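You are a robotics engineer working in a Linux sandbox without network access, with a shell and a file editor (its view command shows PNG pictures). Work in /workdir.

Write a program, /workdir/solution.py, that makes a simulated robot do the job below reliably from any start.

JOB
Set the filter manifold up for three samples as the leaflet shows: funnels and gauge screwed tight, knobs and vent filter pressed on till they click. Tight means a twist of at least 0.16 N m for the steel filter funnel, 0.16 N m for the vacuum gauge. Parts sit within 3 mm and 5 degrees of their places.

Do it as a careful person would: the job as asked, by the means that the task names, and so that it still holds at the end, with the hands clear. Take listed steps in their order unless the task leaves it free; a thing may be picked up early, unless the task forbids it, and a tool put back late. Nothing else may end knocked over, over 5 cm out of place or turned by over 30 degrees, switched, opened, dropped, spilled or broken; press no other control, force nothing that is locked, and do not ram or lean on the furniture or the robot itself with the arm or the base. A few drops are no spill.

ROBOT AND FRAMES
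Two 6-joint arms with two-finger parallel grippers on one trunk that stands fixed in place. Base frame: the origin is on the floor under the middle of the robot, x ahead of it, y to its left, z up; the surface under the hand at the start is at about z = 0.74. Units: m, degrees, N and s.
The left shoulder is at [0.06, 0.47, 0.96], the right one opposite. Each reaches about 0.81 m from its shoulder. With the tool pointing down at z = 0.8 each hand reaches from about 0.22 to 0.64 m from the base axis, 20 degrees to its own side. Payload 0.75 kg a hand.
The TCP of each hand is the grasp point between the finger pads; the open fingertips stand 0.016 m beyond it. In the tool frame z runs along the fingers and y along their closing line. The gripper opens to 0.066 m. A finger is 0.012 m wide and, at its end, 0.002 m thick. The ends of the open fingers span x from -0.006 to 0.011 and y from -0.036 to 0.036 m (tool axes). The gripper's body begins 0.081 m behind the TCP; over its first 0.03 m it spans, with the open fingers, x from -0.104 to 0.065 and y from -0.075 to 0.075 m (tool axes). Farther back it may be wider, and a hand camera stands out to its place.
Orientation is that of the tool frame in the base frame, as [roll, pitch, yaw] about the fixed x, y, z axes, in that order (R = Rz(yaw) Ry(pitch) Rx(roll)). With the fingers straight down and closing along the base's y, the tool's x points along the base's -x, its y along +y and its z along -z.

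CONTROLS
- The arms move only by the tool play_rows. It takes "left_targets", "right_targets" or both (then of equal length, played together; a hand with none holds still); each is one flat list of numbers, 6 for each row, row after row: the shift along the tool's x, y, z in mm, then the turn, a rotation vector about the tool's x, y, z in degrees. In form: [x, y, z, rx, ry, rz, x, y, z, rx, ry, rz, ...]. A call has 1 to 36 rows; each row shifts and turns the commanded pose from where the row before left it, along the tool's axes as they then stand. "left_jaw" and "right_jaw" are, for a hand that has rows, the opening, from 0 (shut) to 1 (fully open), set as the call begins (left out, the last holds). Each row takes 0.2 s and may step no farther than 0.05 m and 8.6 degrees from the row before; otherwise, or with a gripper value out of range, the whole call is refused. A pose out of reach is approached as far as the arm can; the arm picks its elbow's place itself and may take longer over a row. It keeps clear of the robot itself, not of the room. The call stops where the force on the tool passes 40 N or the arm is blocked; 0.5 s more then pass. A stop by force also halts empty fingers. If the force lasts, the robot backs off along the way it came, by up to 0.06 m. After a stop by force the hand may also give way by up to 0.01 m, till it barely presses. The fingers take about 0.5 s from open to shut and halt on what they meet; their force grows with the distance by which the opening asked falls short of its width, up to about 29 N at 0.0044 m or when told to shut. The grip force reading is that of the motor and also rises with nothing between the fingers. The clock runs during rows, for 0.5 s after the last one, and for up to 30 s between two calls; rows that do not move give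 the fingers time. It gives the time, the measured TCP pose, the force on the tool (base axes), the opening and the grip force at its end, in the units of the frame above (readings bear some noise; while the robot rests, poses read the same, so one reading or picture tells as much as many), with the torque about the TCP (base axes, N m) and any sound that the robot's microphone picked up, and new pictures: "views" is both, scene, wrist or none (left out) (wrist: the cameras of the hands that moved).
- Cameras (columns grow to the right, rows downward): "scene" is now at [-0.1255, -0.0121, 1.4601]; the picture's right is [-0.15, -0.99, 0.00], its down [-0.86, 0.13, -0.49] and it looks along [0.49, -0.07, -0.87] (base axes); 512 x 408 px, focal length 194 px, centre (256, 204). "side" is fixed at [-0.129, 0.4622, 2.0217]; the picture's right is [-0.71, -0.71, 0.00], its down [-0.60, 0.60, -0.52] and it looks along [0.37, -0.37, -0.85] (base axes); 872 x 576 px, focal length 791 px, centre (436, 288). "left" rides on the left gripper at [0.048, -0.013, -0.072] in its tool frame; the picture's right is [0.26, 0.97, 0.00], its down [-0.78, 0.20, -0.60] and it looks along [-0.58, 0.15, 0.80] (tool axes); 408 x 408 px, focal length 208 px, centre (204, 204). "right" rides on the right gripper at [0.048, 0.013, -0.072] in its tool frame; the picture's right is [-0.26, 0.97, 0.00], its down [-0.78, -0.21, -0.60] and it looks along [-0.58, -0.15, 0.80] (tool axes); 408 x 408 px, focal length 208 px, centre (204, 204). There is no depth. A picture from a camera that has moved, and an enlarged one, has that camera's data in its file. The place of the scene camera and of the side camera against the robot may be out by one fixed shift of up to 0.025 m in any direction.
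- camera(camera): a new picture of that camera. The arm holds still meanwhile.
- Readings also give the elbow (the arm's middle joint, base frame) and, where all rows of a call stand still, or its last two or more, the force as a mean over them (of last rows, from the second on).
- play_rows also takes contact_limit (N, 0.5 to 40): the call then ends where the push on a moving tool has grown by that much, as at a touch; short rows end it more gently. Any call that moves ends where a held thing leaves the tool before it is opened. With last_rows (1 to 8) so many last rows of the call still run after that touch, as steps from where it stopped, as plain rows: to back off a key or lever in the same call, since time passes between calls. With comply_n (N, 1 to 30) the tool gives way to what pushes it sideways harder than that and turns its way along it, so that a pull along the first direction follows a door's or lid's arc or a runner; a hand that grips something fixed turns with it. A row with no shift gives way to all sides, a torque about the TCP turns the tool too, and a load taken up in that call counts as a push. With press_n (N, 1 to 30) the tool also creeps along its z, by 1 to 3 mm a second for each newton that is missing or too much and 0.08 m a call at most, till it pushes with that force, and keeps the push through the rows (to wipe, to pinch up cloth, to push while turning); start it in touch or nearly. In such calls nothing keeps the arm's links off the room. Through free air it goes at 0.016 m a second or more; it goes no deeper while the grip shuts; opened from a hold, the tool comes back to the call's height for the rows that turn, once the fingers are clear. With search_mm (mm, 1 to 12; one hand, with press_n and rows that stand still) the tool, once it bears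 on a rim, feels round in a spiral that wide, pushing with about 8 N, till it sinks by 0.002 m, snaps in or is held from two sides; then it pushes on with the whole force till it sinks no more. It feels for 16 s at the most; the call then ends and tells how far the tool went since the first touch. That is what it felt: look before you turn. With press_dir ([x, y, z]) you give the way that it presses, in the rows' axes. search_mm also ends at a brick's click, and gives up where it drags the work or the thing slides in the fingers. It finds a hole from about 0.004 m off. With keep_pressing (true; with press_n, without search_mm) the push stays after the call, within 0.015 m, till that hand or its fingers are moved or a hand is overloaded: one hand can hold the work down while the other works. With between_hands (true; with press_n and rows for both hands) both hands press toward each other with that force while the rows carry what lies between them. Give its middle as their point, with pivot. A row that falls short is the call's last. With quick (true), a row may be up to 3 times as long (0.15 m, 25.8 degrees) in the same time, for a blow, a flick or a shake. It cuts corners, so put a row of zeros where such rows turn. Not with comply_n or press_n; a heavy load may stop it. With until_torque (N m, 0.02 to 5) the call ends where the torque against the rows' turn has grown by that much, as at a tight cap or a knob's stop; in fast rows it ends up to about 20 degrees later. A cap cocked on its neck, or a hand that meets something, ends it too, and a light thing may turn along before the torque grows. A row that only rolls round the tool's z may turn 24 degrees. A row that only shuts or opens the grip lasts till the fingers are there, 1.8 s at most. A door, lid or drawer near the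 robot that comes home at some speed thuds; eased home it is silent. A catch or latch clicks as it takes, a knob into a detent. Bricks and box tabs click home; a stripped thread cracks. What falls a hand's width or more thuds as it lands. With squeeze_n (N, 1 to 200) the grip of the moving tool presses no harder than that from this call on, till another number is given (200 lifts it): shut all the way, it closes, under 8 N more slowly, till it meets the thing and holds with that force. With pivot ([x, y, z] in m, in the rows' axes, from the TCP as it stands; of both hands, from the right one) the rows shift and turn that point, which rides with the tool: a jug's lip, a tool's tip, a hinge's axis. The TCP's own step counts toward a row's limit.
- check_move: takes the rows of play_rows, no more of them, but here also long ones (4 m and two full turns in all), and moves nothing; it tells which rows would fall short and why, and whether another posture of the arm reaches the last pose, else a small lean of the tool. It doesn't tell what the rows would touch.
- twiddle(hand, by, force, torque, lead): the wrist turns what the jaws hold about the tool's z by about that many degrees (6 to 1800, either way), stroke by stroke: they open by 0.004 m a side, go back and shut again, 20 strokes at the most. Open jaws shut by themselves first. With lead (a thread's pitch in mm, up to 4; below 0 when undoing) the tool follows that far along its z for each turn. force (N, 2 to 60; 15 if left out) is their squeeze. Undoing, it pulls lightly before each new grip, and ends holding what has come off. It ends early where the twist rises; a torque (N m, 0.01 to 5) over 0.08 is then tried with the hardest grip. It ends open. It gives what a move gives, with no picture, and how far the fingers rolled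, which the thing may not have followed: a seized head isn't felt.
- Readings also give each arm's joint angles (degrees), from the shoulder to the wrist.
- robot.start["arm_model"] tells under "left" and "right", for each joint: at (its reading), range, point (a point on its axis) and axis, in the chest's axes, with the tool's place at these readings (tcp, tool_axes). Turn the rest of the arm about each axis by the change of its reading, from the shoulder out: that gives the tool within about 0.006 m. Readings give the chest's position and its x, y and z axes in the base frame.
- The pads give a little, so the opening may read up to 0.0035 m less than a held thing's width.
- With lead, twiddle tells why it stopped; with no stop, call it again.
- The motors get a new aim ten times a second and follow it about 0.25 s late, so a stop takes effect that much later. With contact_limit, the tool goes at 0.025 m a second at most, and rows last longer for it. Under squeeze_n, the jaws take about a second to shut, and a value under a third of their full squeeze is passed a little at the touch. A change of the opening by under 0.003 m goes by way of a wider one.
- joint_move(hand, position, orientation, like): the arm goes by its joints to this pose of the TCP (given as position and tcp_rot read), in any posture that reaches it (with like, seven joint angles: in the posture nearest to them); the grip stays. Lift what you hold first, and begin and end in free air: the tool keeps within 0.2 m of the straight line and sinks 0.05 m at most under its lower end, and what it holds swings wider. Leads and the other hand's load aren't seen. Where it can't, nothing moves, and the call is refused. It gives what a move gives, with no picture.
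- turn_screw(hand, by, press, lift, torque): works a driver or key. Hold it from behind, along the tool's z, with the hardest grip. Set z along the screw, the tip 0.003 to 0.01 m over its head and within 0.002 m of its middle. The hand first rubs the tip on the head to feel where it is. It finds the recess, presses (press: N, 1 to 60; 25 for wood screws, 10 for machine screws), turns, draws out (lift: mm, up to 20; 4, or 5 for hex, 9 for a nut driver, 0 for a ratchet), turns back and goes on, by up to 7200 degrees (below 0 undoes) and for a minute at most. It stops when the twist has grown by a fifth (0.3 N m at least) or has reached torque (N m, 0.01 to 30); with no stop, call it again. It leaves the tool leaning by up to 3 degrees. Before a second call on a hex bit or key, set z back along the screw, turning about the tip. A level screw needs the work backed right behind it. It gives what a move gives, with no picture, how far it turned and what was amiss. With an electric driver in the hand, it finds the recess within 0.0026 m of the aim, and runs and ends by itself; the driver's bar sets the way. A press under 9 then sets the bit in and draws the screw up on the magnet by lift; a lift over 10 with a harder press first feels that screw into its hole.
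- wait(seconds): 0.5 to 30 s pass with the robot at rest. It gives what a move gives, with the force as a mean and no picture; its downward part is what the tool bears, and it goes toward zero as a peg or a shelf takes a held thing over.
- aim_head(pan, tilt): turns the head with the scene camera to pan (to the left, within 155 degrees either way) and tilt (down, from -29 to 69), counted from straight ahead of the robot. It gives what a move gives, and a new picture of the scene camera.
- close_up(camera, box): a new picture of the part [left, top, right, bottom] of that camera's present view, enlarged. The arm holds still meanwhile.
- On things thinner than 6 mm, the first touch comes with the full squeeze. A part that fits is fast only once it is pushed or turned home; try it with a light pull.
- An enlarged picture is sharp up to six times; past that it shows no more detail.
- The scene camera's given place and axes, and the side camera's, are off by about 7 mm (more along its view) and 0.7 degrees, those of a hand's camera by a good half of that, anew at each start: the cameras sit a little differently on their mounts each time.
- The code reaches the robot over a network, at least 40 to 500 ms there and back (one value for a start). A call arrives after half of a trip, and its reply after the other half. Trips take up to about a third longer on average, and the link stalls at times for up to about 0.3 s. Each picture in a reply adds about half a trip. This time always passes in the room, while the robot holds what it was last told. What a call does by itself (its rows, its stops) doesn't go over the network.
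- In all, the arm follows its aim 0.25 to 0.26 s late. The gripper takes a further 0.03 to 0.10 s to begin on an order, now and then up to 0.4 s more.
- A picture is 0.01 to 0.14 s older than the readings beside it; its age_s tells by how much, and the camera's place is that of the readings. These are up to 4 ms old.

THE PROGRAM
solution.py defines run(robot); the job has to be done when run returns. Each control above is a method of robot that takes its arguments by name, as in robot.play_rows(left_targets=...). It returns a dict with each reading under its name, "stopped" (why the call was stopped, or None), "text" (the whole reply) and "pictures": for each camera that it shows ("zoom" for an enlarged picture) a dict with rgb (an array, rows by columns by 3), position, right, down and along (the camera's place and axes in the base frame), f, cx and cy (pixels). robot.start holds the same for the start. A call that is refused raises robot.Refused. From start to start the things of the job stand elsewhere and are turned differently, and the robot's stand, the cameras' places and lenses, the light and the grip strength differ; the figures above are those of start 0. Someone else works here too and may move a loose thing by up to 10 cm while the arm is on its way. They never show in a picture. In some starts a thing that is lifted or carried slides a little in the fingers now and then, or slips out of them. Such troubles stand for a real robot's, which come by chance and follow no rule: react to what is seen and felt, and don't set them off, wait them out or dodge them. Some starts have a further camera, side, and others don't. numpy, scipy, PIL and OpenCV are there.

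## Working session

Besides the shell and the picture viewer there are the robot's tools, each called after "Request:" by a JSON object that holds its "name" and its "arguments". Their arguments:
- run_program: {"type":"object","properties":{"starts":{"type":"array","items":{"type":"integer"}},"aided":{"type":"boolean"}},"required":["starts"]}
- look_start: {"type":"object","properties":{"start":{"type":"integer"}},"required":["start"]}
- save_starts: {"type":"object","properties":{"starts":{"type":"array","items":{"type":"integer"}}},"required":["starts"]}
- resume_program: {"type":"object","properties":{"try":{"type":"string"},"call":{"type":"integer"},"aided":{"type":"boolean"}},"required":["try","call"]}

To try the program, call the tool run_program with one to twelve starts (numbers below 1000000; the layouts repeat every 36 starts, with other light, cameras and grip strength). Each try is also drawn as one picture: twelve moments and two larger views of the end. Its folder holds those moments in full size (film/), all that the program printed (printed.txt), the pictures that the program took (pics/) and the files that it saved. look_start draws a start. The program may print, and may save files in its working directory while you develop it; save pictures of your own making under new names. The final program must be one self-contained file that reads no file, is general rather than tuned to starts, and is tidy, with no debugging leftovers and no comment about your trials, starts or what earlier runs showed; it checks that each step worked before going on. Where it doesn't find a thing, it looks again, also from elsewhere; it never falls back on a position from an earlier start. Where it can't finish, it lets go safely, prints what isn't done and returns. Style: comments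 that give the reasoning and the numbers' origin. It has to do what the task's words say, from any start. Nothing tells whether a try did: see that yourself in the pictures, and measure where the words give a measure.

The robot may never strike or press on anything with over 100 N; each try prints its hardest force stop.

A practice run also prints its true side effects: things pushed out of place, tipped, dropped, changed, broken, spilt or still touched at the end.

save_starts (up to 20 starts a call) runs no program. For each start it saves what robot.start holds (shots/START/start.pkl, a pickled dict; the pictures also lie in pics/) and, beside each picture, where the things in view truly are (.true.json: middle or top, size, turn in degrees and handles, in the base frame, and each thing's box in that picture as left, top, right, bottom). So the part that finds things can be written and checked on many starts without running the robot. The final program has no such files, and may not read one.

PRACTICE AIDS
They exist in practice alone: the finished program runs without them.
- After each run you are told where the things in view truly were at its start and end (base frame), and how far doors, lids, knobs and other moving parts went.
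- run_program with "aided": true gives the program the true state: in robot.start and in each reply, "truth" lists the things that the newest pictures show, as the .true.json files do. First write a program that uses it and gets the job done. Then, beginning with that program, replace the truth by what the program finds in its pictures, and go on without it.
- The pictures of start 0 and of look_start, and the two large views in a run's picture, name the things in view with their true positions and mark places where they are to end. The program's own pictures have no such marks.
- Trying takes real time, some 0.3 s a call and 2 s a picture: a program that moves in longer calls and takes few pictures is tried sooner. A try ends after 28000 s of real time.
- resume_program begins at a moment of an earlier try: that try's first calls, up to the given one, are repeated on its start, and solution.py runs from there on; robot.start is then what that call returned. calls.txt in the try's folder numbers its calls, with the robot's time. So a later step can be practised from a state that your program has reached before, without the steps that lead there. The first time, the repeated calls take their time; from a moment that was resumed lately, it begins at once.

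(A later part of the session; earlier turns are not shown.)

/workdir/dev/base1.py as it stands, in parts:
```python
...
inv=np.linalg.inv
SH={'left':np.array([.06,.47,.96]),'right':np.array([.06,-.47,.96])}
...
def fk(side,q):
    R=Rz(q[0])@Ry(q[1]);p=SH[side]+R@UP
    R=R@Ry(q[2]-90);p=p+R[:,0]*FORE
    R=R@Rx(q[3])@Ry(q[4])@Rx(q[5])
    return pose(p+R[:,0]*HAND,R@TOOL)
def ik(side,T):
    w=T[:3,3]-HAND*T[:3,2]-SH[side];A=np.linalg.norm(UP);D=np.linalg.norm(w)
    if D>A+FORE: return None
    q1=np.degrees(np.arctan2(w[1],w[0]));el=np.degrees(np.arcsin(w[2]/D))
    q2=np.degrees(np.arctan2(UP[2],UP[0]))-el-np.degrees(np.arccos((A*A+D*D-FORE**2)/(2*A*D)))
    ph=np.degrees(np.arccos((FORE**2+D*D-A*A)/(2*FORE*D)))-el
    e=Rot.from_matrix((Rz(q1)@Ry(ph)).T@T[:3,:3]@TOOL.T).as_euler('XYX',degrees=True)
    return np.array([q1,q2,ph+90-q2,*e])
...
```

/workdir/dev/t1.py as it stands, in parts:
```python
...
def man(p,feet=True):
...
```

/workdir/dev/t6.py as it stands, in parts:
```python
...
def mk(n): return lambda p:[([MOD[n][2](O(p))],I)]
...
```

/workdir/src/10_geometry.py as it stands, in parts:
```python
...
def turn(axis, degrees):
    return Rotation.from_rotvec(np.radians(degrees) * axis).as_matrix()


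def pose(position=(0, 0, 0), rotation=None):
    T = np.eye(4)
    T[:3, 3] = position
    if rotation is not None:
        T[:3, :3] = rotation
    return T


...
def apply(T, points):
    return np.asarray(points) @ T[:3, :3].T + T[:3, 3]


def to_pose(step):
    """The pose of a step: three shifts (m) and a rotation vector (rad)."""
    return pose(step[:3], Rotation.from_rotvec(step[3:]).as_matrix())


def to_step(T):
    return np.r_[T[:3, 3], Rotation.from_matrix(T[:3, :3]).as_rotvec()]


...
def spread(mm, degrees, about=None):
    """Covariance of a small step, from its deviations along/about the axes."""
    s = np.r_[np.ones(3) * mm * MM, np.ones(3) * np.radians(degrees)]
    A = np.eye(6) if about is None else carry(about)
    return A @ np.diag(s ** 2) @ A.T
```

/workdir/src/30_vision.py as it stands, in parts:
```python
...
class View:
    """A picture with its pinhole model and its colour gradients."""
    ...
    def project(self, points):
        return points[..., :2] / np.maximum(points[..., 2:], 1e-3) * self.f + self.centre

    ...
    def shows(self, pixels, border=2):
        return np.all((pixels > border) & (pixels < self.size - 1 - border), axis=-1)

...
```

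```bash
cd /workdir && cat dev/lib.py dev/base1.py dev/t1.py dev/t4.py dev/t6.py; cat solution.py; nproc; free -g
```

```text
import os
os.environ['OMP_NUM_THREADS']=os.environ['OPENBLAS_NUM_THREADS']='1'
import glob,pickle,sys,os,time,json
for _f in sorted(glob.glob('/workdir/src/[0-8]*.py')): exec(compile(open(_f).read(),_f,'exec'))
sys.path.insert(0,'/workdir/dev')
from mont import mont
np.set_printoptions(precision=4,suppress=True,linewidth=200)
def draw(view,items,sc=2,im=None):
    """items: (things,T,screens)"""
    if im is None: im=cv2.resize(view.rgb[:,:,::-1],None,fx=sc,fy=sc,interpolation=cv2.INTER_CUBIC)
    for things,T,screens in items:
        p,w=outline(view,things,T,screens)
        if not len(p): continue
        at,n=view.trace(T,p,w);m=view.edge_offsets(at,n,2)
        for a,k in zip(at,m):
            cv2.circle(im,tuple(np.rint(((a+.5)*sc-.5)*16).astype(int)),10,(0,255,0) if abs(k)<.8 else (255,0,255),-1,cv2.LINE_8,4)
    return im
I=np.eye(4)

def tcp(r,side): return pose(r[side+'_position'],Rotation.from_euler('xyz',r[side+'_tcp_rot'],degrees=True).as_matrix())
U=np.array([1e3,1e3,1e3,57.3,57.3,57.3])
import numpy as np, pickle, os, time, cv2
from scipy.spatial.transform import Rotation as Rot
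np.set_printoptions(precision=4,suppress=True,linewidth=200)
DOWN=np.diag([-1.,1,-1])
def Rz(d): return Rot.from_euler('z',d,degrees=True).as_matrix()
def Ry(d): return Rot.from_euler('y',d,degrees=True).as_matrix()
def Rx(d): return Rot.from_euler('x',d,degrees=True).as_matrix()
def pose(p,R):
    T=np.eye(4);T[:3,:3]=R;T[:3,3]=p;return T
inv=np.linalg.inv
SH={'left':np.array([.06,.47,.96]),'right':np.array([.06,-.47,.96])}
TOOL=Ry(-90)@DOWN
UP=np.array([.05955,0,.3]);FORE=.3;HAND=.1997
def fk(side,q):
    R=Rz(q[0])@Ry(q[1]);p=SH[side]+R@UP
    R=R@Ry(q[2]-90);p=p+R[:,0]*FORE
    R=R@Rx(q[3])@Ry(q[4])@Rx(q[5])
    return pose(p+R[:,0]*HAND,R@TOOL)
def ik(side,T):
    w=T[:3,3]-HAND*T[:3,2]-SH[side];A=np.linalg.norm(UP);D=np.linalg.norm(w)
    if D>A+FORE: return None
    q1=np.degrees(np.arctan2(w[1],w[0]));el=np.degrees(np.arcsin(w[2]/D))
    q2=np.degrees(np.arctan2(UP[2],UP[0]))-el-np.degrees(np.arccos((A*A+D*D-FORE**2)/(2*A*D)))
    ph=np.degrees(np.arccos((FORE**2+D*D-A*A)/(2*FORE*D)))-el
    e=Rot.from_matrix((Rz(q1)@Ry(ph)).T@T[:3,:3]@TOOL.T).as_euler('XYX',degrees=True)
    return np.array([q1,q2,ph+90-q2,*e])
LOG=[]
def proj(c,P):
    d=np.asarray(P)-c['position'];z=d@c['along']
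    return np.stack([c['cx']+c['f']*(d@c['right'])/z,c['cy']+c['f']*(d@c['down'])/z],-1)
def zoom(robot,cam,uv,half,tag=''):
    W,H=(512,408) if cam=='scene' else (408,408) if cam!='side' else (872,576)
    hx,hy=half*W/H,half
    u=np.clip(uv[0],hx,W-hx);v=np.clip(uv[1],hy,H-hy)
    r=robot.close_up(camera=cam,box=[int(u-hx),int(v-hy),int(u+hx),int(v+hy)]);LOG.append((tag or 'zoom',cam,None,r));return r
class Arm:
    def __init__(s,robot,side):
        s.robot=robot;s.side=side;s.read(robot.start);s.qc=s.q.copy()
    def read(s,r):
        s.r=r;s.T=pose(r[s.side+'_position'],Rot.from_euler('xyz',r[s.side+'_tcp_rot'],degrees=True).as_matrix());s.q=ik(s.side,s.T)
    def goq(s,q,still=0,tag='',**kw):
        A=fk(s.side,s.qc);B=fk(s.side,q)
        n=int(max(1,np.ceil(np.linalg.norm(A[:3,3]-B[:3,3])/.03),np.ceil((np.abs(q-s.qc).max()+abs(q[0]-s.qc[0]))/7.)))
        rows=[]
        for i in range(n):
            B=fk(s.side,s.qc+(q-s.qc)*(i+1)/n);D=inv(A)@B;A=B
            rows+=list(D[:3,3]*1000)+list(Rot.from_matrix(D[:3,:3]).as_rotvec(degrees=True))
        rows+=[0]*6*still
        rows=[float(x) for x in rows]
        while len(rows)>216:
            s.robot.play_rows(**{s.side+'_targets':rows[:216]});rows=rows[216:]
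        r=s.robot.play_rows(**{s.side+'_targets':rows},**kw)
        s.qc=q.copy();s.read(r);LOG.append((tag,s.side,q.copy(),r))
        print(tag,'t',r['t'],'q',np.round(q,1),'err',np.round(s.q-q,2),np.round(np.delete(r[s.side+'_joint angles'],2)-s.q,1),r['stopped'],[v for k,v in r.items() if 'reach' in k])
        return r
    def go(s,p,R,**kw): return s.goq(ik(s.side,pose(p,R)),**kw)
from lib import *
P0=dict(pitch=100,dz=66,dr=24,dt=12,pr=6,ph=5,hr=3.5,vx=58,vz=42,vr=11.5,vb=18,vpr=4,vph=9,py=170,pz=58,por=9.5,gr=4.5,gh=9,fr=3.5,fh=8,tz=30,tr=14,ar=7,f0=195,f1=209,fx=70,fz=14,tx=18,ftz=50)
def man(p,feet=True):
    g=type('o',(),p);S=[]
    for y in (g.pitch,0,-g.pitch):
        S.append(Turned([(g.dr,g.dz-g.dt),(g.dr,g.dz),(g.pr,g.dz),(g.pr,g.dz+g.ph-1),(g.pr-1,g.dz+g.ph)],[(g.dr,g.dz-g.dt),(g.dr,g.dz),(g.pr,g.dz),(g.hr,g.dz+g.ph)],at=(0,y,0),ends=False))
        S.append(Turned([(g.vr,g.vb),(g.vr,g.vz),(g.vpr,g.vz),(g.vpr,g.vz+g.vph-1)],at=(-g.vx,y,0)))
        S.append(Turned([(g.ar,-g.vx),(g.ar,0)],at=(0,y,g.tz),axis=X,ends=False))
    for s,r,h in ((1,g.gr,g.gh),(-1,g.fr,g.fh)):
        S.append(Turned([(g.por,g.tz),(g.por,g.pz),(r,g.pz),(r,g.pz+h-1)],at=(0,s*g.py,0)))
        if feet:
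            prof=[(-g.fx,0),(-g.fx,g.fz),(-g.tx,g.ftz),(g.tx,g.ftz),(g.fx,g.fz),(g.fx,0)]
            S.append(Block([(x,s*y,z) for y in (g.f0,g.f1) for x,z in prof],[(k+i,k+(i+1)%6) for k in (0,6) for i in range(6)]+[(i,i+6) for i in range(6)]))
    S.append(Turned([(g.tr,-g.f0),(g.tr,g.f0)],at=(0,0,g.tz),axis=Y,ends=False))
    return [(S,I)]
if __name__=='__main__':
    L=pickle.load(open('../runs/005_start0/log.pkl','rb'))
    M=pose([.433,-.195,.74],turn(Z,2.5))
    ims=[]
    for tag,side,q,r in L:
        if tag in('view','tilt'):
            v=View(r['pictures']['right']);G=inv(v.told)@M;t=time.time()
            f=fit(v,man(P0,False),G,spread(10,4,inv(G)),search=40)
            print(tag,f.share,f.count,f.surprise,to_step(inv(v.told)@M@inv(f.T))*[1e3,1e3,1e3,57.3,57.3,57.3],time.time()-t)
            ims.append(draw(v,[(man(P0),f.T,[])]))
    mont([ims[i] for i in (1,2,5,9,15,18)],3,'../v/a.png',640)
from lib import *
from ba import raw
F0=dict(ax=6,bx=-6,cx=5.5,t=2,dx=-7,ex=25,ey=15,fx=22,g0=0,dy=0,az=16)
def fingers(p,w):
    g=type('o',(),p);S=[]
    for s in (1,-1):
        c=np.array([(g.ax,0,g.az),(g.bx,0,16),(g.cx,g.t,g.az),(g.dx,g.dy,-55),(g.ex,g.ey,-40),(g.fx,g.dy*56/71,-40),(g.dx,20,-55)],float)
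        c[:,1]=s*(c[:,1]+w*500+g.g0)
        S.append(Block(c,[(0,1),(1,3),(2,4),(0,5)]))
    return [(S,I)]
def mount(side):
    s=1 if side=='left' else -1
    return pose([.0483,-s*.0128,-.072],Rotation.from_euler('ZYZ',[s*165.18,36.64,-90],degrees=True).as_matrix())
if __name__=='__main__':
  cams=[]
  for side in ('right','left'):
    for s in range(18):
        d=pickle.load(open(f'../shots/{s}/start.pkl','rb'))
        c=dict(side=side,s=s,G=inv(mount(side)),cov=spread(3,.3,mount(side)),views=[(View(d['pictures'][side]),d[side+'_grip_width'])])
        if s in (0,2,3):
            for l in pickle.load(open(f'../runs/004_start{s}/log.pkl','rb')):
                if l[0]=='jaw' and l[1]==side and l[-1][side+'_grip_width']>.02: c['views'].append((View(l[-1]['pictures'][side]),l[-1][side+'_grip_width']))
        cams.append(c)
  p=dict(F0);free=list(p)
  for rnd in range(4):
    for c in cams:
        v,w=c['views'][0];f=fit(v,fingers(p,w),c['G'],c['cov']*(4 if rnd==0 else 1),tries=24);c['T']=f.T;c['sh']=f.share
    print(np.round([c['sh'] for c in cams],2))
    for reach in ((8,6,4,3) if rnd<3 else (3,2,2,2)):
        H=np.eye(len(free))*.1;b=np.zeros(len(free))
        for c in cams:
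            JP=[];JC=[];Ms=[];T=c['T'];eye=inv(T)[:3,3]
            for v,w in c['views']:
                base=fingers(p,w);gap=.0010371
                P,W=raw(base,eye,gap);at,n=v.trace(T,P,W);k=v.shows(at)&~hidden_by(base,eye,P,-.00015)
                m=np.full(len(P),np.nan);m[k]=v.edge_offsets(at[k],n[k],reach);k=np.isfinite(m)
                JP.append(np.array([((v.project(apply(T,raw(fingers({**p,q:p[q]+1e-5},w),eye,gap)[0][k]))-at[k])*n[k]).sum(1)/1e-5 for q in free]).T)
                JC.append(np.array([((v.project(apply(T@to_pose(e*1e-6),P[k]))-at[k])*n[k]).sum(1)/1e-6 for e in np.eye(6)]).T);Ms.append(m[k])
            Jp,Jc,m=np.vstack(JP),np.vstack(JC),np.concatenate(Ms);w=2/(1+(m/(.6*reach))**2)**2
            hold=np.linalg.inv(c['cov']);off=to_step(inv(c['G'])@T)
            A=Jc.T@(Jc*w[:,None])+hold;B=Jc.T@(Jp*w[:,None]);a=Jc.T@(w*m)-hold@off
            H+=Jp.T@(Jp*w[:,None])-B.T@np.linalg.solve(A,B);b+=Jp.T@(w*m)-B.T@np.linalg.solve(A,a);c['lin']=(A,B,a)
        d=np.linalg.solve(H,b)
        for c in cams:
            A,B,a=c['lin'];c['T']=c['T']@to_pose(np.linalg.solve(A,a-B@d))
        for k,x in zip(free,d):p[k]+=x
    print({k:round(float(x),2) for k,x in p.items()})
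  E=np.array([np.r_[inv(c['T'])[:3,3]-inv(c['G'])[:3,3],to_step(inv(c['T'])@c['G'])[3:]]*U for c in cams])
  print(E[:4],E[:18].mean(0),E[18:].mean(0),E.std(0),abs(E).max(0))
  pickle.dump(p,open('fing.pkl','wb'))
  mont([draw(v,[(fingers(p,w),cams[i]['T'],[])]) for i in (0,20) for v,w in cams[i]['views'][1:]],3,'../v/a.png',600)
from t1 import *
from t4 import fingers,mount
from ba import *
def O(p): return type('o',(),p)
MOD={
'knob':(dict(r=11.8,h=18),['r'],lambda g:Turned([(g.r,0),(g.r,g.h)])),
'ring':(dict(r=22,a=3,i=14),['a','i'],lambda g:Turned([(17.5,0),(17.5,g.a),(22,g.a),(22,11)],[(g.i,11)])),
'holder':(dict(h=11,i=18),['h','i'],lambda g:Turned([(22,0),(22,g.h)],[(g.i,g.h)])),
'support':(dict(a=10,r=17.5,t=16.5,h=13),['a','r','t','h'],lambda g:Turned([(22,0),(22,g.a),(g.r,g.a),(g.r,g.h-1),(g.t,g.h)])),
'lid':(dict(a=4,b=6,c=9,k=7.5,k2=8,e=24.5),list('abck')+['k2'],lambda g:Turned([(22,0),(22,g.a),(28,g.a),(28,g.b),(g.k,g.c),(g.k2,g.e),(g.k2-1.2,26)])),
'vent':(dict(s=7,a=12,r=17,b=22,n=3.5,h=28),list('sabnh'),lambda g:Turned([(g.s,0),(g.s,g.a),(g.r,g.a),(g.r,g.b),(g.n,g.b),(g.n,g.h)])),
'gauge':(dict(s=7,a=14,r=22,b=33,f=19,h=34),list('sabfh'),lambda g:Turned([(g.s,0),(g.s,g.a),(g.r,g.a),(g.r,g.b),(g.f,g.h)])),
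'funnel':(dict(k=28.5,a=14,c=27.5,b=38,n=20,d=44,t=26,e=80,i=23.5),list('kacbndtei'),lambda g:Turned([(g.k,0),(g.k,g.a),(g.c,g.a),(g.c,g.b),(g.n,g.d),(g.t,g.e),(g.t,92)],[(g.i,92)])),
}
def mk(n): return lambda p:[([MOD[n][2](O(p))],I)]
POS=dict(knob=(.461,-.697),ring=(.495,-.544),lid=(.59,-.621),vent=(.26,-.25),gauge=(.28,-.095),holder=(.4,.077),support=(.307,.084),funnel=(.572,.067))
if __name__=='__main__':
    L=pickle.load(open('../runs/006_start0/log.pkl','rb'));pf=pickle.load(open('fing.pkl','rb'));Fg=fingers(pf,.066)
    d=pickle.load(open(f'../shots/0/start.pkl','rb'))
    C={s:fit(View(d['pictures'][s]),Fg,inv(mount(s)),spread(3.5,.3,mount(s)),tries=60).T for s in('left','right')}
    ims=[];res={}
    for n,(p,free,_) in MOD.items():
        obs=[]
        for tag,side,q,r in L:
            if tag!=n: continue
            if 'zoom' in r['pictures']:
                if n!='gauge': obs.append({**obs[-1],'v':View(r['pictures']['zoom']),'zoom':1.7})
                continue
            v=View(r['pictures'][side]);G=C[side]@mount(side)@inv(v.told)@pose([*POS[n],.74])
            if n=='gauge':
                m=(v.rgb.min(2)>235).astype(np.uint8);m[:,250:]=0;m[170:]=0;k,lab,st,ce=cv2.connectedComponentsWithStats(m);c=ce[1+st[1:,4].argmax()]
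                W=inv(G);dd=W[:3,:3]@v.ray(c);x=W[:3,3]+dd*(.034-W[2,3])/dd[2];G=G@pose([x[0],x[1],0]);print('gauge off',x)
            cov=spread(8,3,inv(G)@C[side]);f=fit(v,mk(n)(p),G,cov,[(Fg[0][0],C[side])],60)
            obs.append(dict(v=v,G=G,T=f.T,cov=cov,screens=[(Fg[0][0],C[side])]))
        for reach in (6,6,5,5,4,4,3,3,2,2,2,1.5,1.5): p=ba_step(mk(n),p,free,obs,reach)
        print(n,{k:round(float(x),2) for k,x in p.items()});res[n]=p
        for o in obs:
            if 'zoom' in o or n in('gauge','funnel'):
                im=draw(o['v'],[(mk(n)(p),o['T'],o['screens'])]);c=np.clip((o['v'].project(apply(o['T'],[0,0,.05 if n=='funnel' else .01]))*2).astype(int),240,576)
                ims.append(im[c[1]-240:c[1]+240,c[0]-240:c[0]+240])
    pickle.dump(res,open('parts.pkl','wb'))
    mont([im for i,im in enumerate(ims) if i%3 or i>12],5,'../v/a.png',400)
import numpy as np, pickle, os, time, cv2
from scipy.spatial.transform import Rotation as Rot
np.set_printoptions(precision=4,suppress=True,linewidth=200)
DOWN=np.diag([-1.,1,-1])
def Rz(d): return Rot.from_euler('z',d,degrees=True).as_matrix()
def Ry(d): return Rot.from_euler('y',d,degrees=True).as_matrix()
def Rx(d): return Rot.from_euler('x',d,degrees=True).as_matrix()
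def pose(p,R):
    T=np.eye(4);T[:3,:3]=R;T[:3,3]=p;return T
inv=np.linalg.inv
SH={'left':np.array([.06,.47,.96]),'right':np.array([.06,-.47,.96])}
TOOL=Ry(-90)@DOWN
UP=np.array([.05955,0,.3]);FORE=.3;HAND=.1997
def fk(side,q):
    R=Rz(q[0])@Ry(q[1]);p=SH[side]+R@UP
    R=R@Ry(q[2]-90);p=p+R[:,0]*FORE
    R=R@Rx(q[3])@Ry(q[4])@Rx(q[5])
    return pose(p+R[:,0]*HAND,R@TOOL)
def ik(side,T):
    w=T[:3,3]-HAND*T[:3,2]-SH[side];A=np.linalg.norm(UP);D=np.linalg.norm(w)
    if D>A+FORE: return None
    q1=np.degrees(np.arctan2(w[1],w[0]));el=np.degrees(np.arcsin(w[2]/D))
    q2=np.degrees(np.arctan2(UP[2],UP[0]))-el-np.degrees(np.arccos((A*A+D*D-FORE**2)/(2*A*D)))
    ph=np.degrees(np.arccos((FORE**2+D*D-A*A)/(2*FORE*D)))-el
    e=Rot.from_matrix((Rz(q1)@Ry(ph)).T@T[:3,:3]@TOOL.T).as_euler('XYX',degrees=True)
    return np.array([q1,q2,ph+90-q2,*e])
LOG=[]
def proj(c,P):
    d=np.asarray(P)-c['position'];z=d@c['along']
    return np.stack([c['cx']+c['f']*(d@c['right'])/z,c['cy']+c['f']*(d@c['down'])/z],-1)
def zoom(robot,cam,uv,half,tag=''):
    W,H=(512,408) if cam=='scene' else (408,408) if cam!='side' else (872,576)
    hx,hy=half*W/H,half
    u=np.clip(uv[0],hx,W-hx);v=np.clip(uv[1],hy,H-hy)
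    r=robot.close_up(camera=cam,box=[int(u-hx),int(v-hy),int(u+hx),int(v+hy)]);LOG.append((tag or 'zoom',cam,None,r));return r
class Arm:
    def __init__(s,robot,side):
        s.robot=robot;s.side=side;s.read(robot.start);s.qc=s.q.copy()
    def read(s,r):
        s.r=r;s.T=pose(r[s.side+'_position'],Rot.from_euler('xyz',r[s.side+'_tcp_rot'],degrees=True).as_matrix());s.q=ik(s.side,s.T)
    def goq(s,q,still=0,tag='',**kw):
        A=fk(s.side,s.qc);B=fk(s.side,q)
        n=int(max(1,np.ceil(np.linalg.norm(A[:3,3]-B[:3,3])/.03),np.ceil((np.abs(q-s.qc).max()+abs(q[0]-s.qc[0]))/7.)))
        rows=[]
        for i in range(n):
            B=fk(s.side,s.qc+(q-s.qc)*(i+1)/n);D=inv(A)@B;A=B
            rows+=list(D[:3,3]*1000)+list(Rot.from_matrix(D[:3,:3]).as_rotvec(degrees=True))
        rows+=[0]*6*still
        rows=[float(x) for x in rows]
        while len(rows)>216:
            s.robot.play_rows(**{s.side+'_targets':rows[:216]});rows=rows[216:]
        r=s.robot.play_rows(**{s.side+'_targets':rows},**kw)
        s.qc=q.copy();s.read(r);LOG.append((tag,s.side,q.copy(),r))
        print(tag,'t',r['t'],'q',np.round(q,1),'err',np.round(s.q-q,2),np.round(np.delete(r[s.side+'_joint angles'],2)-s.q,1),r['stopped'],[v for k,v in r.items() if 'reach' in k])
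        return r
    def go(s,p,R,**kw): return s.goq(ik(s.side,pose(p,R)),**kw)
def run(robot):
    a=Arm(robot,'right');l=Arm(robot,'left')
    for arm,name,c,h in ((a,'knob',(.461,-.697),.018),(a,'ring',(.495,-.544),.011),(a,'lid',(.59,-.621),.026),(a,'vent',(.26,-.25),.03),(a,'gauge',(.28,-.095),.035),(l,'holder',(.4,.077),.011),(l,'support',(.307,.084),.013),(l,'funnel',(.572,.067),.092)):
        if name=='holder': a.go([.3,-.5,1.],DOWN)
        c=np.array([*c,.74]);d=c-SH[arm.side];yaw=np.degrees(np.arctan2(d[1],d[0]));d=Rz(yaw)[:,0]
        big=name=='funnel'
        if name=='vent' or name=='gauge': yaw=yaw+(30 if name=='gauge' else 60);d=Rz(yaw)[:,0]
        arm.go(c+[0,0,.17]-d*.07,Rz(yaw)@DOWN)
        for back,up,tilt in (((.0,.035+h,0),(.05,.05,0),(.03,.05,-25)) if not big else ((.0,.13,-25),(.08,.11,0),(.09,.06,-30))):
            r=arm.go(c+[0,0,up]-d*back,Rz(yaw)@Ry(tilt)@DOWN,views='wrist',tag=name,still=1)
            if not big: zoom(robot,arm.side,proj(r['pictures'][arm.side],c+[0,0,h/2]),85,name)
        arm.go(c+[0,0,.17]-d*.09,Rz(yaw)@DOWN)
    pickle.dump(LOG,open('log.pkl','wb'))
    print('\n'*3000)
2
               total        used        free      shared  buff/cache   available
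Mem:               3           0           3           0           0           3
Swap:              0           0           0
```

View /workdir/start0/pics/000_scene.png

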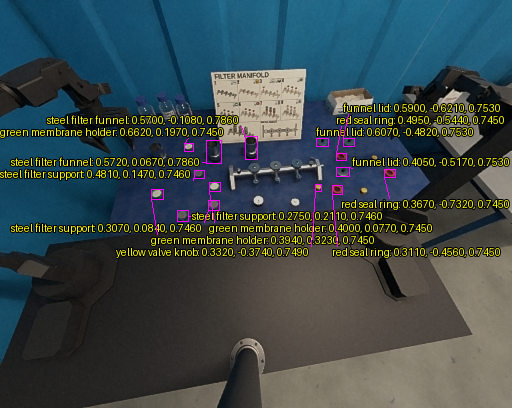

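```bash
cd /workdir && ls v pics runs/004_start0/pics | head -100; cat dev/mont.py dev/ba.py; cat dev/t5.py
```

```text
pics:

runs/004_start0/pics:
000_left.json
000_left.png
000_right.json
000_right.png
000_scene.json
000_scene.png
000_side.json
000_side.png
003_scene.json
003_scene.png
004_zoom.json
004_zoom.png
005_zoom.json
005_zoom.png
006_zoom.json
006_zoom.png
007_zoom.json
007_zoom.png
008_zoom.json
008_zoom.png
009_zoom.json
009_zoom.png
010_zoom.json
010_zoom.png
012_right.json
012_right.png
013_left.json
013_left.png
015_right.json
015_right.png
016_left.json
016_left.png
017_right.json
017_right.png
018_left.json
018_left.png
020_right.json
020_right.png
021_left.json
021_left.png
023_right.json
023_right.png
025_right.json
025_right.png
026_right.json
026_right.png
027_right.json
027_right.png
029_right.json
029_right.png
030_right.json
030_right.png
031_right.json
031_right.png
032_right.json
032_right.png
034_right.json
034_right.png
035_right.json
035_right.png
036_right.json
036_right.png
037_right.json
037_right.png
038_right.json
038_right.png
041_right.json
041_right.png
043_right.json
043_right.png
045_right.json
045_right.png
048_right.json
048_right.png
050_right.json
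050_right.png
052_right.json
052_right.png
055_right.json
055_right.png
057_right.json
057_right.png
058_right.json
058_right.png
060_right.json
060_right.png
061_right.json
061_right.png

v:
a.png
b.png
import sys,cv2,numpy as np,os
def mont(ims,cols,out,w=None,names=None):
    ims=[cv2.imread(i) if isinstance(i,str) else i.copy() for i in ims]
    w=w or ims[0].shape[1]
    ims=[cv2.resize(i,(w,int(round(i.shape[0]*w/i.shape[1]))),interpolation=cv2.INTER_AREA if w<i.shape[1] else cv2.INTER_CUBIC) for i in ims]
    h=max(i.shape[0] for i in ims);rows=-(-len(ims)//cols)
    M=np.zeros((rows*h,cols*w,3),np.uint8)
    for k,i in enumerate(ims):
        if names: cv2.putText(i,str(names[k]),(3,14),0,.45,(0,255,255),1)
        M[k//cols*h:k//cols*h+i.shape[0],k%cols*w:k%cols*w+w]=i
    cv2.imwrite(out,M)
if __name__=='__main__':
    fs=sys.argv[4:]
    mont(fs,int(sys.argv[2]),sys.argv[1],int(sys.argv[3]),[os.path.basename(f)[:-4] for f in fs])
from lib import *
def raw(things,eye,gap):
    P=[];W=[]
    for shape,T in things:
        for b in shape:
            p,w=b.edges(apply(inv(T),eye),gap);P.append(apply(T,p));W.append(w@T[:3,:3].T)
    return np.vstack(P),np.vstack(W)
def ba_step(model,p,free,obs,reach,damp=1.0):
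    """obs: dicts with v,T,G,cov,mask(optional),screens"""
    H=np.eye(len(free))*damp;b=np.zeros(len(free));base=model(p)
    alt=[model({**p,k:p[k]+1e-4}) for k in free]
    for o in obs:
        v,T=o['v'],o['T'];eye=inv(T)[:3,3];gap=.00093713
        P,W=raw(base,eye,gap);C=apply(T,P);at,n=v.trace(T,P,W)
        k=(C[:,2]>.015)&v.shows(at)
        k[k]=~hidden_by(base,eye,P[k],-.00015)&~hidden_by(o.get('screens',()),np.zeros(3),C[k],.0012)
        if 'mask' in o: k[k]=~o['mask'][at[k,1].astype(int),at[k,0].astype(int)]
        if k.sum()<10: continue
        m=np.full(len(P),np.nan);m[k]=v.edge_offsets(at[k],n[k],reach*o.get('zoom',1));k=np.isfinite(m)
        Jp=np.array([((v.project(apply(T,raw(a,eye,gap)[0][k]))-at[k])*n[k]).sum(1)/1e-4 for a in alt]).T
        Jc=np.array([((v.project(apply(T@to_pose(e*1e-6),P[k]))-at[k])*n[k]).sum(1)/1e-6 for e in np.eye(6)]).T
        m=m[k];w=1/(1+(m/(.6*reach*o.get('zoom',1)))**2)**2
        hold=np.linalg.inv(o['cov']);off=to_step(inv(o['G'])@T)
        A=Jc.T@(Jc*w[:,None])+hold;B=Jc.T@(Jp*w[:,None]);a=Jc.T@(w*m)-hold@off
        H+=Jp.T@(Jp*w[:,None])-B.T@np.linalg.solve(A,B);b+=Jp.T@(w*m)-B.T@np.linalg.solve(A,a)
        o['lin']=(A,B,a)
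    d=np.linalg.solve(H,b)
    for o in obs:
        if 'lin' in o:
            A,B,a=o.pop('lin');o['T']=o['T']@to_pose(np.linalg.solve(A,a-B@d))
    p=dict(p)
    for k,x in zip(free,d): p[k]+=x
    return p
from t1 import *
from t4 import fingers,mount
import base1
from scipy.optimize import least_squares
pm=pickle.load(open('man.pkl','rb'));pf=pickle.load(open('fing.pkl','rb'))
out={}
for s in (0,2,3,7):
    L=pickle.load(open(f'../runs/005_start{s}/log.pkl','rb'))
    d=pickle.load(open(f'../shots/{s}/start.pkl','rb'))
    sv=View(d['pictures']['scene']);best=None
    for y in (-.25,-.2,-.15):
        G=inv(sv.told)@pose([.43,y,.74]);f=fit(sv,man(pm),G,spread(np.array([30,30,5]),np.array([.5,.5,4])),tries=20)
        if best is None or f.share>best.share:best=f
    M=sv.told@best.T;print(s,to_step(M)*U,best.share)
    Fg=fingers(pf,.066);Cs=[]
    for l in L[1:9]:
        f=fit(View(l[-1]['pictures']['right']),Fg,inv(mount('right')),spread(3.5,.3,mount('right')),tries=40);Cs.append(to_step(f.T))
    print(np.std([to_step(inv(to_pose(c))) for c in Cs],0)*U);C=to_pose(np.median(Cs,0))
    rec=[];prev=None
    for tag,side,q,r in L:
        if tag in('view','tilt','back'):
            v=View(r['pictures']['right']);Tr=v.told@inv(mount('right'));G=C@inv(Tr)@M
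            f=fit(v,man(pm),G,spread(10,4,inv(G)@C),screens=[(Fg[0][0],C)],tries=60)
            Tt=M@inv(f.T)@C
            rec.append(dict(tag=tag,qc=q,Tr=Tr,Tm=inv(f.T)@C,share=f.share,cov=f.cov,C=C,pic=r['pictures']['right']))
            if s in(0,3): print(tag,round(f.share,2),np.round(base1.ik('right',Tr)),np.round((Tt[:3,3]-Tr[:3,3])*1e3,1),np.round(to_step(Tt@inv(Tr))[3:]*57.3,2),np.round(base1.ik('right',Tt)-base1.ik('right',Tr),2))
    print(np.round([r['share'] for r in rec],2))
    out[s]=(M,rec)
pickle.dump(out,open('kin.pkl','wb'))
```

```bash
cd /workdir && python dev/mont.py v/a.png 3 600 runs/004_start0/pics/00{4,5,6,7,8,9}_zoom.png; ls runs/002_start0/pics runs/003_start0/pics | grep png | head -50
```

```text
000_left.png
000_right.png
000_scene.png
000_side.png
001_zoom.png
002_zoom.png
003_zoom.png
004_zoom.png
005_zoom.png
006_zoom.png
007_zoom.png
000_left.png
000_right.png
000_scene.png
000_side.png
064_right.png
065_right.png
066_right.png
068_right.png
069_right.png
070_right.png
072_right.png
074_zoom.png
075_zoom.png
076_scene.png
078_scene.png
080_right.png
081_right.png
082_right.png
```

View /workdir/v/a.png

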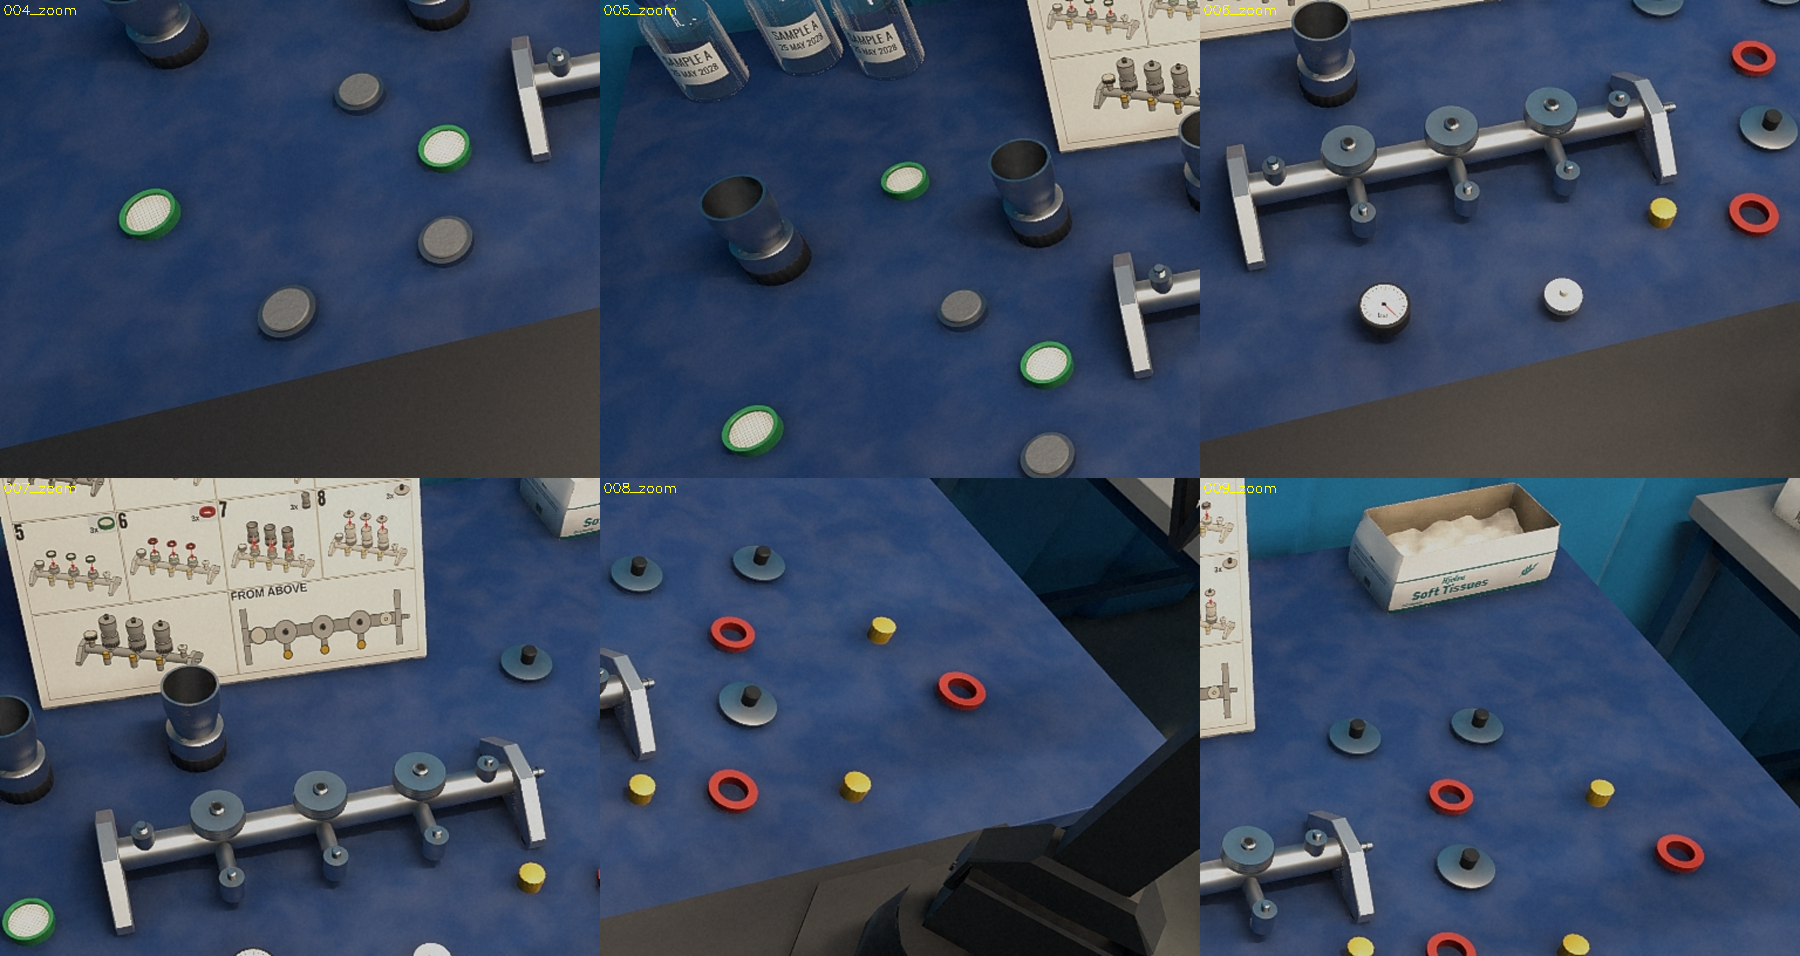

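```bash
cd /workdir/dev && ls ../shots/0 ../shots/0/pics && head -c 700 ../shots/0/pics/000_scene.true.json && cat > t7.py <<'E'
from t6 import *
from scipy.optimize import least_squares
pm=pickle.load(open('man.pkl','rb'));pp=pickle.load(open('parts.pkl','rb'))
NM={'steel filter funnel':'funnel','green membrane holder':'holder','steel filter support':'support','red seal ring':'ring','funnel lid':'lid','yellow valve knob':'knob'}
def truth(s):
    o={}
    for f in glob.glob(f'../shots/{s}/pics/*.true.json'):
        j=json.load(open(f))
        for t in (j if isinstance(j,list) else j['things']): o[(t['name'],round(t['centre'][0],3),round(t['centre'][1],3))]=t
    return list(o.values())
if __name__=='__main__':
  for s in (0,2,3):
    L=pickle.load(open(f'../runs/004_start{s}/log.pkl','rb'));tr=truth(s);obs=[]
    V=[View(l[-1]['pictures']['zoom']) for l in L if l[0] in('tile','man')]
    for v in V:
        for t in tr:
            n=NM.get(t['name'])
            if n is None: print(t);continue
            P=pose([*t['centre'][:2],.74]);G=inv(v.told)@P
            if not v.shows(v.project(G[:3,3]),50): continue
            f=fit(v,mk(n)(pp[n]),G,spread(np.array([12,12,.1]),.01),tries=2)
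            if f.share>.55 and n!='funnel': obs.append((v,P[:3,3],v.project(f.T[:3,3])))
    def res(x): return np.concatenate([(v.project(apply(inv(v.told@to_pose(x)),P))-u) for v,P,u in obs]+[x[:3]/.03,x[3:]/.03])
    r=least_squares(res,np.zeros(6),loss='soft_l1');print(s,len(obs),r.x*U,np.median(abs(r.fun)))
    v=V[-1];Wc=v.told@to_pose(r.x);M=pickle.load(open('kin.pkl','rb'))[s][0]
    f=max((fit(v,man(pm),inv(Wc)@pose([.42,y,.77],M[:3,:3]),spread(np.array([20,20,20]),np.array([.05,.05,3])),tries=40) for y in (-.17,-.21,-.25)),key=lambda f:f.share)
    Mw=Wc@f.T;k=(Wc[2,3]-.74)/(Wc[2,3]-Mw[2,3]);print(f.share,to_step(Mw)*U,'scale',k,Wc[:3,3]+k*(Mw[:3,3]-Wc[:3,3]))
E
python t7.py
```

```text
../shots/0:
pics
start.pkl

../shots/0/pics:
000_left.json
000_left.png
000_left.true.json
000_right.json
000_right.png
000_right.true.json
000_scene.json
000_scene.png
000_scene.true.json
000_side.json
000_side.png
000_side.true.json
{"time_s": 0.0, "things": [{"name": "steel filter support", "centre": [0.275, 0.211, 0.746], "size": [0.044, 0.044, 0.013], "yaw": -34.0, "tilt": 0, "foot_top_z": [0.74, 0.753], "box": [177, 210, 188, 221]}, {"name": "green membrane holder", "centre": [0.662, 0.197, 0.745], "size": [0.044, 0.044, 0.011], "yaw": -72.0, "tilt": 0, "foot_top_z": [0.74, 0.751], "box": [184, 143, 193, 151]}, {"name": "red seal ring", "centre": [0.367, -0.732, 0.745], "size": [0.044, 0.044, 0.011], "yaw": 32.0, "tilt": 0, "foot_top_z": [0.74, 0.751], "box": [384, 169, 395, 177]}, {"name": "funnel lid", "centre": [0.607, -0.482, 0.753], "size": [0.056, 0.056, 0.026], "yaw": 47.0, "tilt": 0, "foot_top_z": [0.74, 0.70 20 [12.1772 -7.7754 14.5011  0.4002  0.3222 -0.6403] 0.20020031476184386
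0.28129829984544047 [ 440.5553 -193.3686  736.1328   -0.1095    0.0119   -0.3472] scale 0.994664699799454 [ 0.4376 -0.1925  0.74  ]
2 26 [15.862  12.1525  4.9459  0.2307  0.591  -0.1765] 0.2844962025845632
0.40313653136531363 [ 460.8851 -159.3197  711.6353    0.439     0.0009    0.3475] scale 0.9619598313277916 [ 0.4384 -0.1547  0.74  ]
3 24 [-2.1965  9.9798 -3.9409 -0.0885 -0.4674  0.1047] 0.13936544870139755
0.7415458937198067 [ 462.2412 -208.9207  709.0075    0.3643    0.0086    0.2922] scale 0.9590632584854952 [ 0.4381 -0.2011  0.74  ]
```

```bash
cd /workdir/dev && cat > t8.py <<'E'
from lib import *
import base1
from scipy.optimize import least_squares
K=pickle.load(open('kin.pkl','rb'))
def chain(q):
    R=turn(Z,q[0]);p=base1.SH['right'].copy();ax=[Z,R@Y];pt=[p,p]
    R=R@turn(Y,q[1]);p=p+R@base1.UP;ax.append(R@Y);pt.append(p)
    R=R@turn(Y,q[2]-90);p=p+R[:,0]*.3;ax.append(R@X);pt.append(p)
    R=R@turn(X,q[3]);ax.append(R@Y);pt.append(p)
    R=R@turn(Y,q[4]);ax.append(R@X);pt.append(p)
    return np.array(ax),np.array(pt),p+R[:,0]*.08
def grav(q):
    ax,pt,h=chain(q);ms=[((pt[1]+pt[2])/2,1.2,1),((pt[2]+pt[3])/2,1.0,2),(pt[3],.5,3),(h,.8,5)]
    return np.array([sum(np.cross(c-pt[j],-Z*m*9.8)@ax[j] for c,m,k in ms if k>=j) for j in range(6)])
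for name in ('off','off+sag','off+sag+tool','off+sag+gain','off+sag+gain+tool','off+gain','off+sag+gain+sin'):
  print(name)
  for s,(M,rec) in K.items():
    rec=[r for r in rec if r['share']>.52]
    for r in rec:
        c=r['Tm']@inv(r['C']);c[:3,3]*=.96;r['T']=c@r['C'];r['q']=base1.ik('right',r['Tr']);r['g']=grav(r['q'])
    qm=np.mean([r['q'] for r in rec],0)
    def res(x,raw=False):
        Mw=pose([M[0,3]+x[0]*MM,M[1,3]+x[1]*MM,.74],turn(Z,x[2]));o=[]
        for r in rec:
            q=r['q']+x[3:9]
            if 'sag' in name: q=q+x[9:15]*r['g']
            if 'gain' in name: q=q+x[15:21]*(r['q']-qm)/100
            if 'sin' in name: q=q+x[27:33]*((r['q']-qm)/57)**2
            T=base1.fk('right',q)
            if 'tool' in name: T=T@to_pose(x[21:27]/U)
            o.append(to_step(inv(T)@Mw@r['T'])*U)
        o=np.array(o)
        return o if raw else np.r_[(o*[1,1,1,4,4,4]).ravel(),x[:3]/[100,100,30],x[3:]/10]
    x=least_squares(res,np.zeros(33),loss='soft_l1').x
    print(s,len(rec),np.round(res(x,1).std(0),2),'off',x[3:9].round(1),'sag',x[10:14].round(2),'gain',x[15:21].round(1),'tool',x[21:27].round(1),x[27:].round(1) if 'sin' in name else '')
E
python t8.py
```

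```text
off
0 32 [0.67 0.78 0.84 0.17 0.26 0.13] off [-0.3  0.2 -0.3  2.5  3.3  2.2] sag [0. 0. 0. 0.] gain [0. 0. 0. 0. 0. 0.] tool [0. 0. 0. 0. 0. 0.] 
2 25 [0.49 0.6  0.47 0.12 0.17 0.05] off [ 0.3  0.6 -0.7 -1.9 -1.9  1.2] sag [0. 0. 0. 0.] gain [0. 0. 0. 0. 0. 0.] tool [0. 0. 0. 0. 0. 0.] 
3 23 [0.57 0.75 0.52 0.1  0.14 0.11] off [-0.9  0.8 -0.9 -3.   0.7  2.7] sag [0. 0. 0. 0.] gain [0. 0. 0. 0. 0. 0.] tool [0. 0. 0. 0. 0. 0.] 
7 17 [0.95 1.18 0.77 0.13 0.25 0.07] off [-0.9  1.1 -0.9 -3.3  0.5 -1.3] sag [0. 0. 0. 0.] gain [0. 0. 0. 0. 0. 0.] tool [0. 0. 0. 0. 0. 0.] 
off+sag
0 32 [0.67 0.76 0.39 0.18 0.2  0.16] off [-0.3  1.2 -1.1  2.5  3.3  2.2] sag [-0.08  0.12 -1.05 -0.89] gain [0. 0. 0. 0. 0. 0.] tool [0. 0. 0. 0. 0. 0.] 
2 25 [0.41 0.47 0.35 0.16 0.17 0.05] off [ 0.2  1.1 -0.7 -1.9 -1.8  1.1] sag [-0.03 -0.09  0.73 -0.65] gain [0. 0. 0. 0. 0. 0.] tool [0. 0. 0. 0. 0. 0.] 
3 23 [0.59 0.7  0.24 0.12 0.1  0.11] off [-1.   1.7 -1.9 -3.   0.8  2.6] sag [-0.06  0.13 -0.69 -0.32] gain [0. 0. 0. 0. 0. 0.] tool [0. 0. 0. 0. 0. 0.] 
7 17 [0.85 0.82 0.52 0.19 0.24 0.12] off [-0.9  1.3 -0.1 -3.3  0.7 -1.2] sag [-0.   -0.26 -0.56 -1.06] gain [0. 0. 0. 0. 0. 0.] tool [0. 0. 0. 0. 0. 0.] 
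off+sag+tool
0 32 [0.67 0.77 0.37 0.17 0.21 0.14] off [-0.3  0.9 -0.8  2.6  3.4  1.1] sag [-0.07  0.08 -0.79 -0.56] gain [ 0.  0.  0.  0. -0. -0.] tool [-0.4  0.2  0.6  0.1 -0.   1.1] 
2 25 [0.35 0.41 0.37 0.09 0.16 0.05] off [ 0.2  0.2  0.7 -1.8 -1.3  0.5] sag [ 0.04 -0.42 -0.42  2.13] gain [-0. -0.  0.  0.  0. -0.] tool [-0.5  0.1  3.8  0.2  0.   0.5] 
3 23 [0.54 0.68 0.22 0.11 0.12 0.09] off [-0.9  1.2 -0.7 -3.   0.9  1.4] sag [-0.03 -0.11 -0.41 -0.23] gain [-0.  0.  0. -0.  0. -0.] tool [-0.6  0.2  1.3  0.   0.   1.4] 
7 17 [0.79 0.63 0.32 0.14 0.23 0.07] off [-0.9  0.2  1.1 -3.3  0.8 -0.5] sag [ 0.05 -0.42  0.07 -0.01] gain [ 0. -0. -0.  0. -0. -0.] tool [-0.2  0.   2.9  0.2 -0.2 -0.5] 
off+sag+gain
0 32 [0.37 0.53 0.47 0.17 0.18 0.11] off [-0.3  1.7 -4.3  2.6  3.5  2.4] sag [-0.1   0.71 -1.38 -1.24] gain [-0.2  1.9  2.5 -0.   0.8  0.1] tool [0. 0. 0. 0. 0. 0.] 
2 25 [0.3  0.31 0.34 0.13 0.16 0.03] off [ 0.2  2.8 -6.4 -1.9 -1.6  1.3] sag [-0.17  0.98  2.25 -5.71] gain [-0.2  4.2  3.9  0.2  3.6 -0. ] tool [0. 0. 0. 0. 0. 0.] 
3 23 [0.36 0.49 0.29 0.14 0.11 0.08] off [-1.   2.2 -5.7 -3.   1.   2.7] sag [-0.1   0.85  1.08 -0.32] gain [0.1 1.9 2.1 1.  0.7 0.1] tool [0. 0. 0. 0. 0. 0.] 
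7 17 [0.58 0.59 0.45 0.22 0.28 0.09] off [-0.9  2.7 -1.4 -3.3  0.6 -0.9] sag [-0.17  0.08 -1.18 -1.62] gain [ 0.1  2.7  0.6 -0.1 -0.7  0.1] tool [0. 0. 0. 0. 0. 0.] 
off+sag+gain+tool
0 32 [0.35 0.48 0.46 0.13 0.18 0.1 ] off [-0.3  1.2 -3.9  2.6  3.6  1.2] sag [-0.08  0.67 -0.79 -0.64] gain [0.1 2.1 2.7 0.1 1.1 0.1] tool [-0.5  0.3  1.2  0.1 -0.1  1.2] 
2 25 [0.23 0.24 0.33 0.06 0.13 0.04] off [ 0.2  0.  -3.6 -1.7 -1.   0.6] sag [ 0.07  0.34  2.47 -1.94] gain [-0.1  1.7  3.5  0.4  3.4 -0. ] tool [-0.5  0.1  4.8  0.2  0.   0.6] 
3 23 [0.26 0.3  0.33 0.1  0.11 0.07] off [-0.9  0.3 -3.  -2.9  1.3  1.4] sag [0.05 0.32 0.62 0.93] gain [0.4 1.1 2.4 0.4 1.6 0.1] tool [-0.7  0.2  3.   0.1 -0.   1.4] 
7 17 [0.59 0.38 0.3  0.14 0.23 0.06] off [-0.9  0.4  0.4 -3.3  0.8 -0.4] sag [-0.01 -0.18  0.42 -0.29] gain [0.6 1.6 0.8 0.1 0.1 0.1] tool [-0.3  0.   3.4  0.3 -0.2 -0.4] 
off+gain
0 32 [0.61 0.68 0.48 0.16 0.21 0.15] off [-0.3  0.7 -1.   2.5  3.5  2.2] sag [ 0. -0.  0.  0.] gain [-0.  -0.6  0.5  0.5  0.6  0.2] tool [0. 0. 0. 0. 0. 0.] 
2 25 [0.31 0.36 0.38 0.14 0.18 0.06] off [ 0.2  0.9 -1.1 -1.9 -1.7  1.2] sag [-0.  0. -0. -0.] gain [ 0.3  0.   0.5 -0.  -0.1  0. ] tool [0. 0. 0. 0. 0. 0.] 
3 23 [0.42 0.53 0.25 0.12 0.08 0.16] off [-1.   1.2 -1.4 -3.   0.9  2.6] sag [-0. -0.  0.  0.] gain [0.3 0.2 0.9 0.9 1.1 0.1] tool [0. 0. 0. 0. 0. 0.] 
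7 17 [0.55 0.77 0.61 0.19 0.31 0.07] off [-0.9  1.3 -1.4 -3.3  0.7 -1.2] sag [-0.  0. -0.  0.] gain [-0.1  0.5  0.7 -0.  -0.2  0. ] tool [0. 0. 0. 0. 0. 0.] 
off+sag+gain+sin
0 32 [0.36 0.53 0.4  0.15 0.16 0.08] off [-0.3 -0.6 -2.9  2.6  3.5  2.2] sag [ 0.15  0.37 -2.26 -1.3 ] gain [-0.3 -2.   2.4 -0.8  1.7  0.2] tool [ 0.  0. -0.  0. -0.  0.] [-0.   2.2 -0.4 -0.4  0.8  0. ]
2 25 [0.29 0.33 0.33 0.13 0.16 0.03] off [ 0.2  1.6 -4.  -1.8 -1.5  1.2] sag [-0.02  0.43  1.7  -6.1 ] gain [-0.2  1.8  3.3 -2.   4.2 -0. ] tool [ 0. -0. -0. -0. -0.  0.] [ 0.3  1.4 -0.6 -0.7  0.1  0. ]
3 23 [0.27 0.43 0.19 0.09 0.06 0.04] off [-1.  -1.4 -7.2 -3.   1.1  2.7] sag [ 0.3   1.05  0.75 -4.68] gain [-0.1 -2.9  4.3  0.8  4.   0. ] tool [ 0. -0. -0. -0.  0.  0.] [-0.1  5.1 -1.6  0.1  4.8 -0. ]
7 17 [0.81 0.55 0.49 0.16 0.24 0.11] off [-0.9  1.6 -0.3 -3.3  0.3 -1. ] sag [-0.04 -0.18 -1.6  -1.98] gain [-0.1  1.2  0.9 -0.   0.8  0.1] tool [-0. -0.  0.  0. -0. -0.] [-0.5  1.8 -0.9  0.   2.2  0. ]
```

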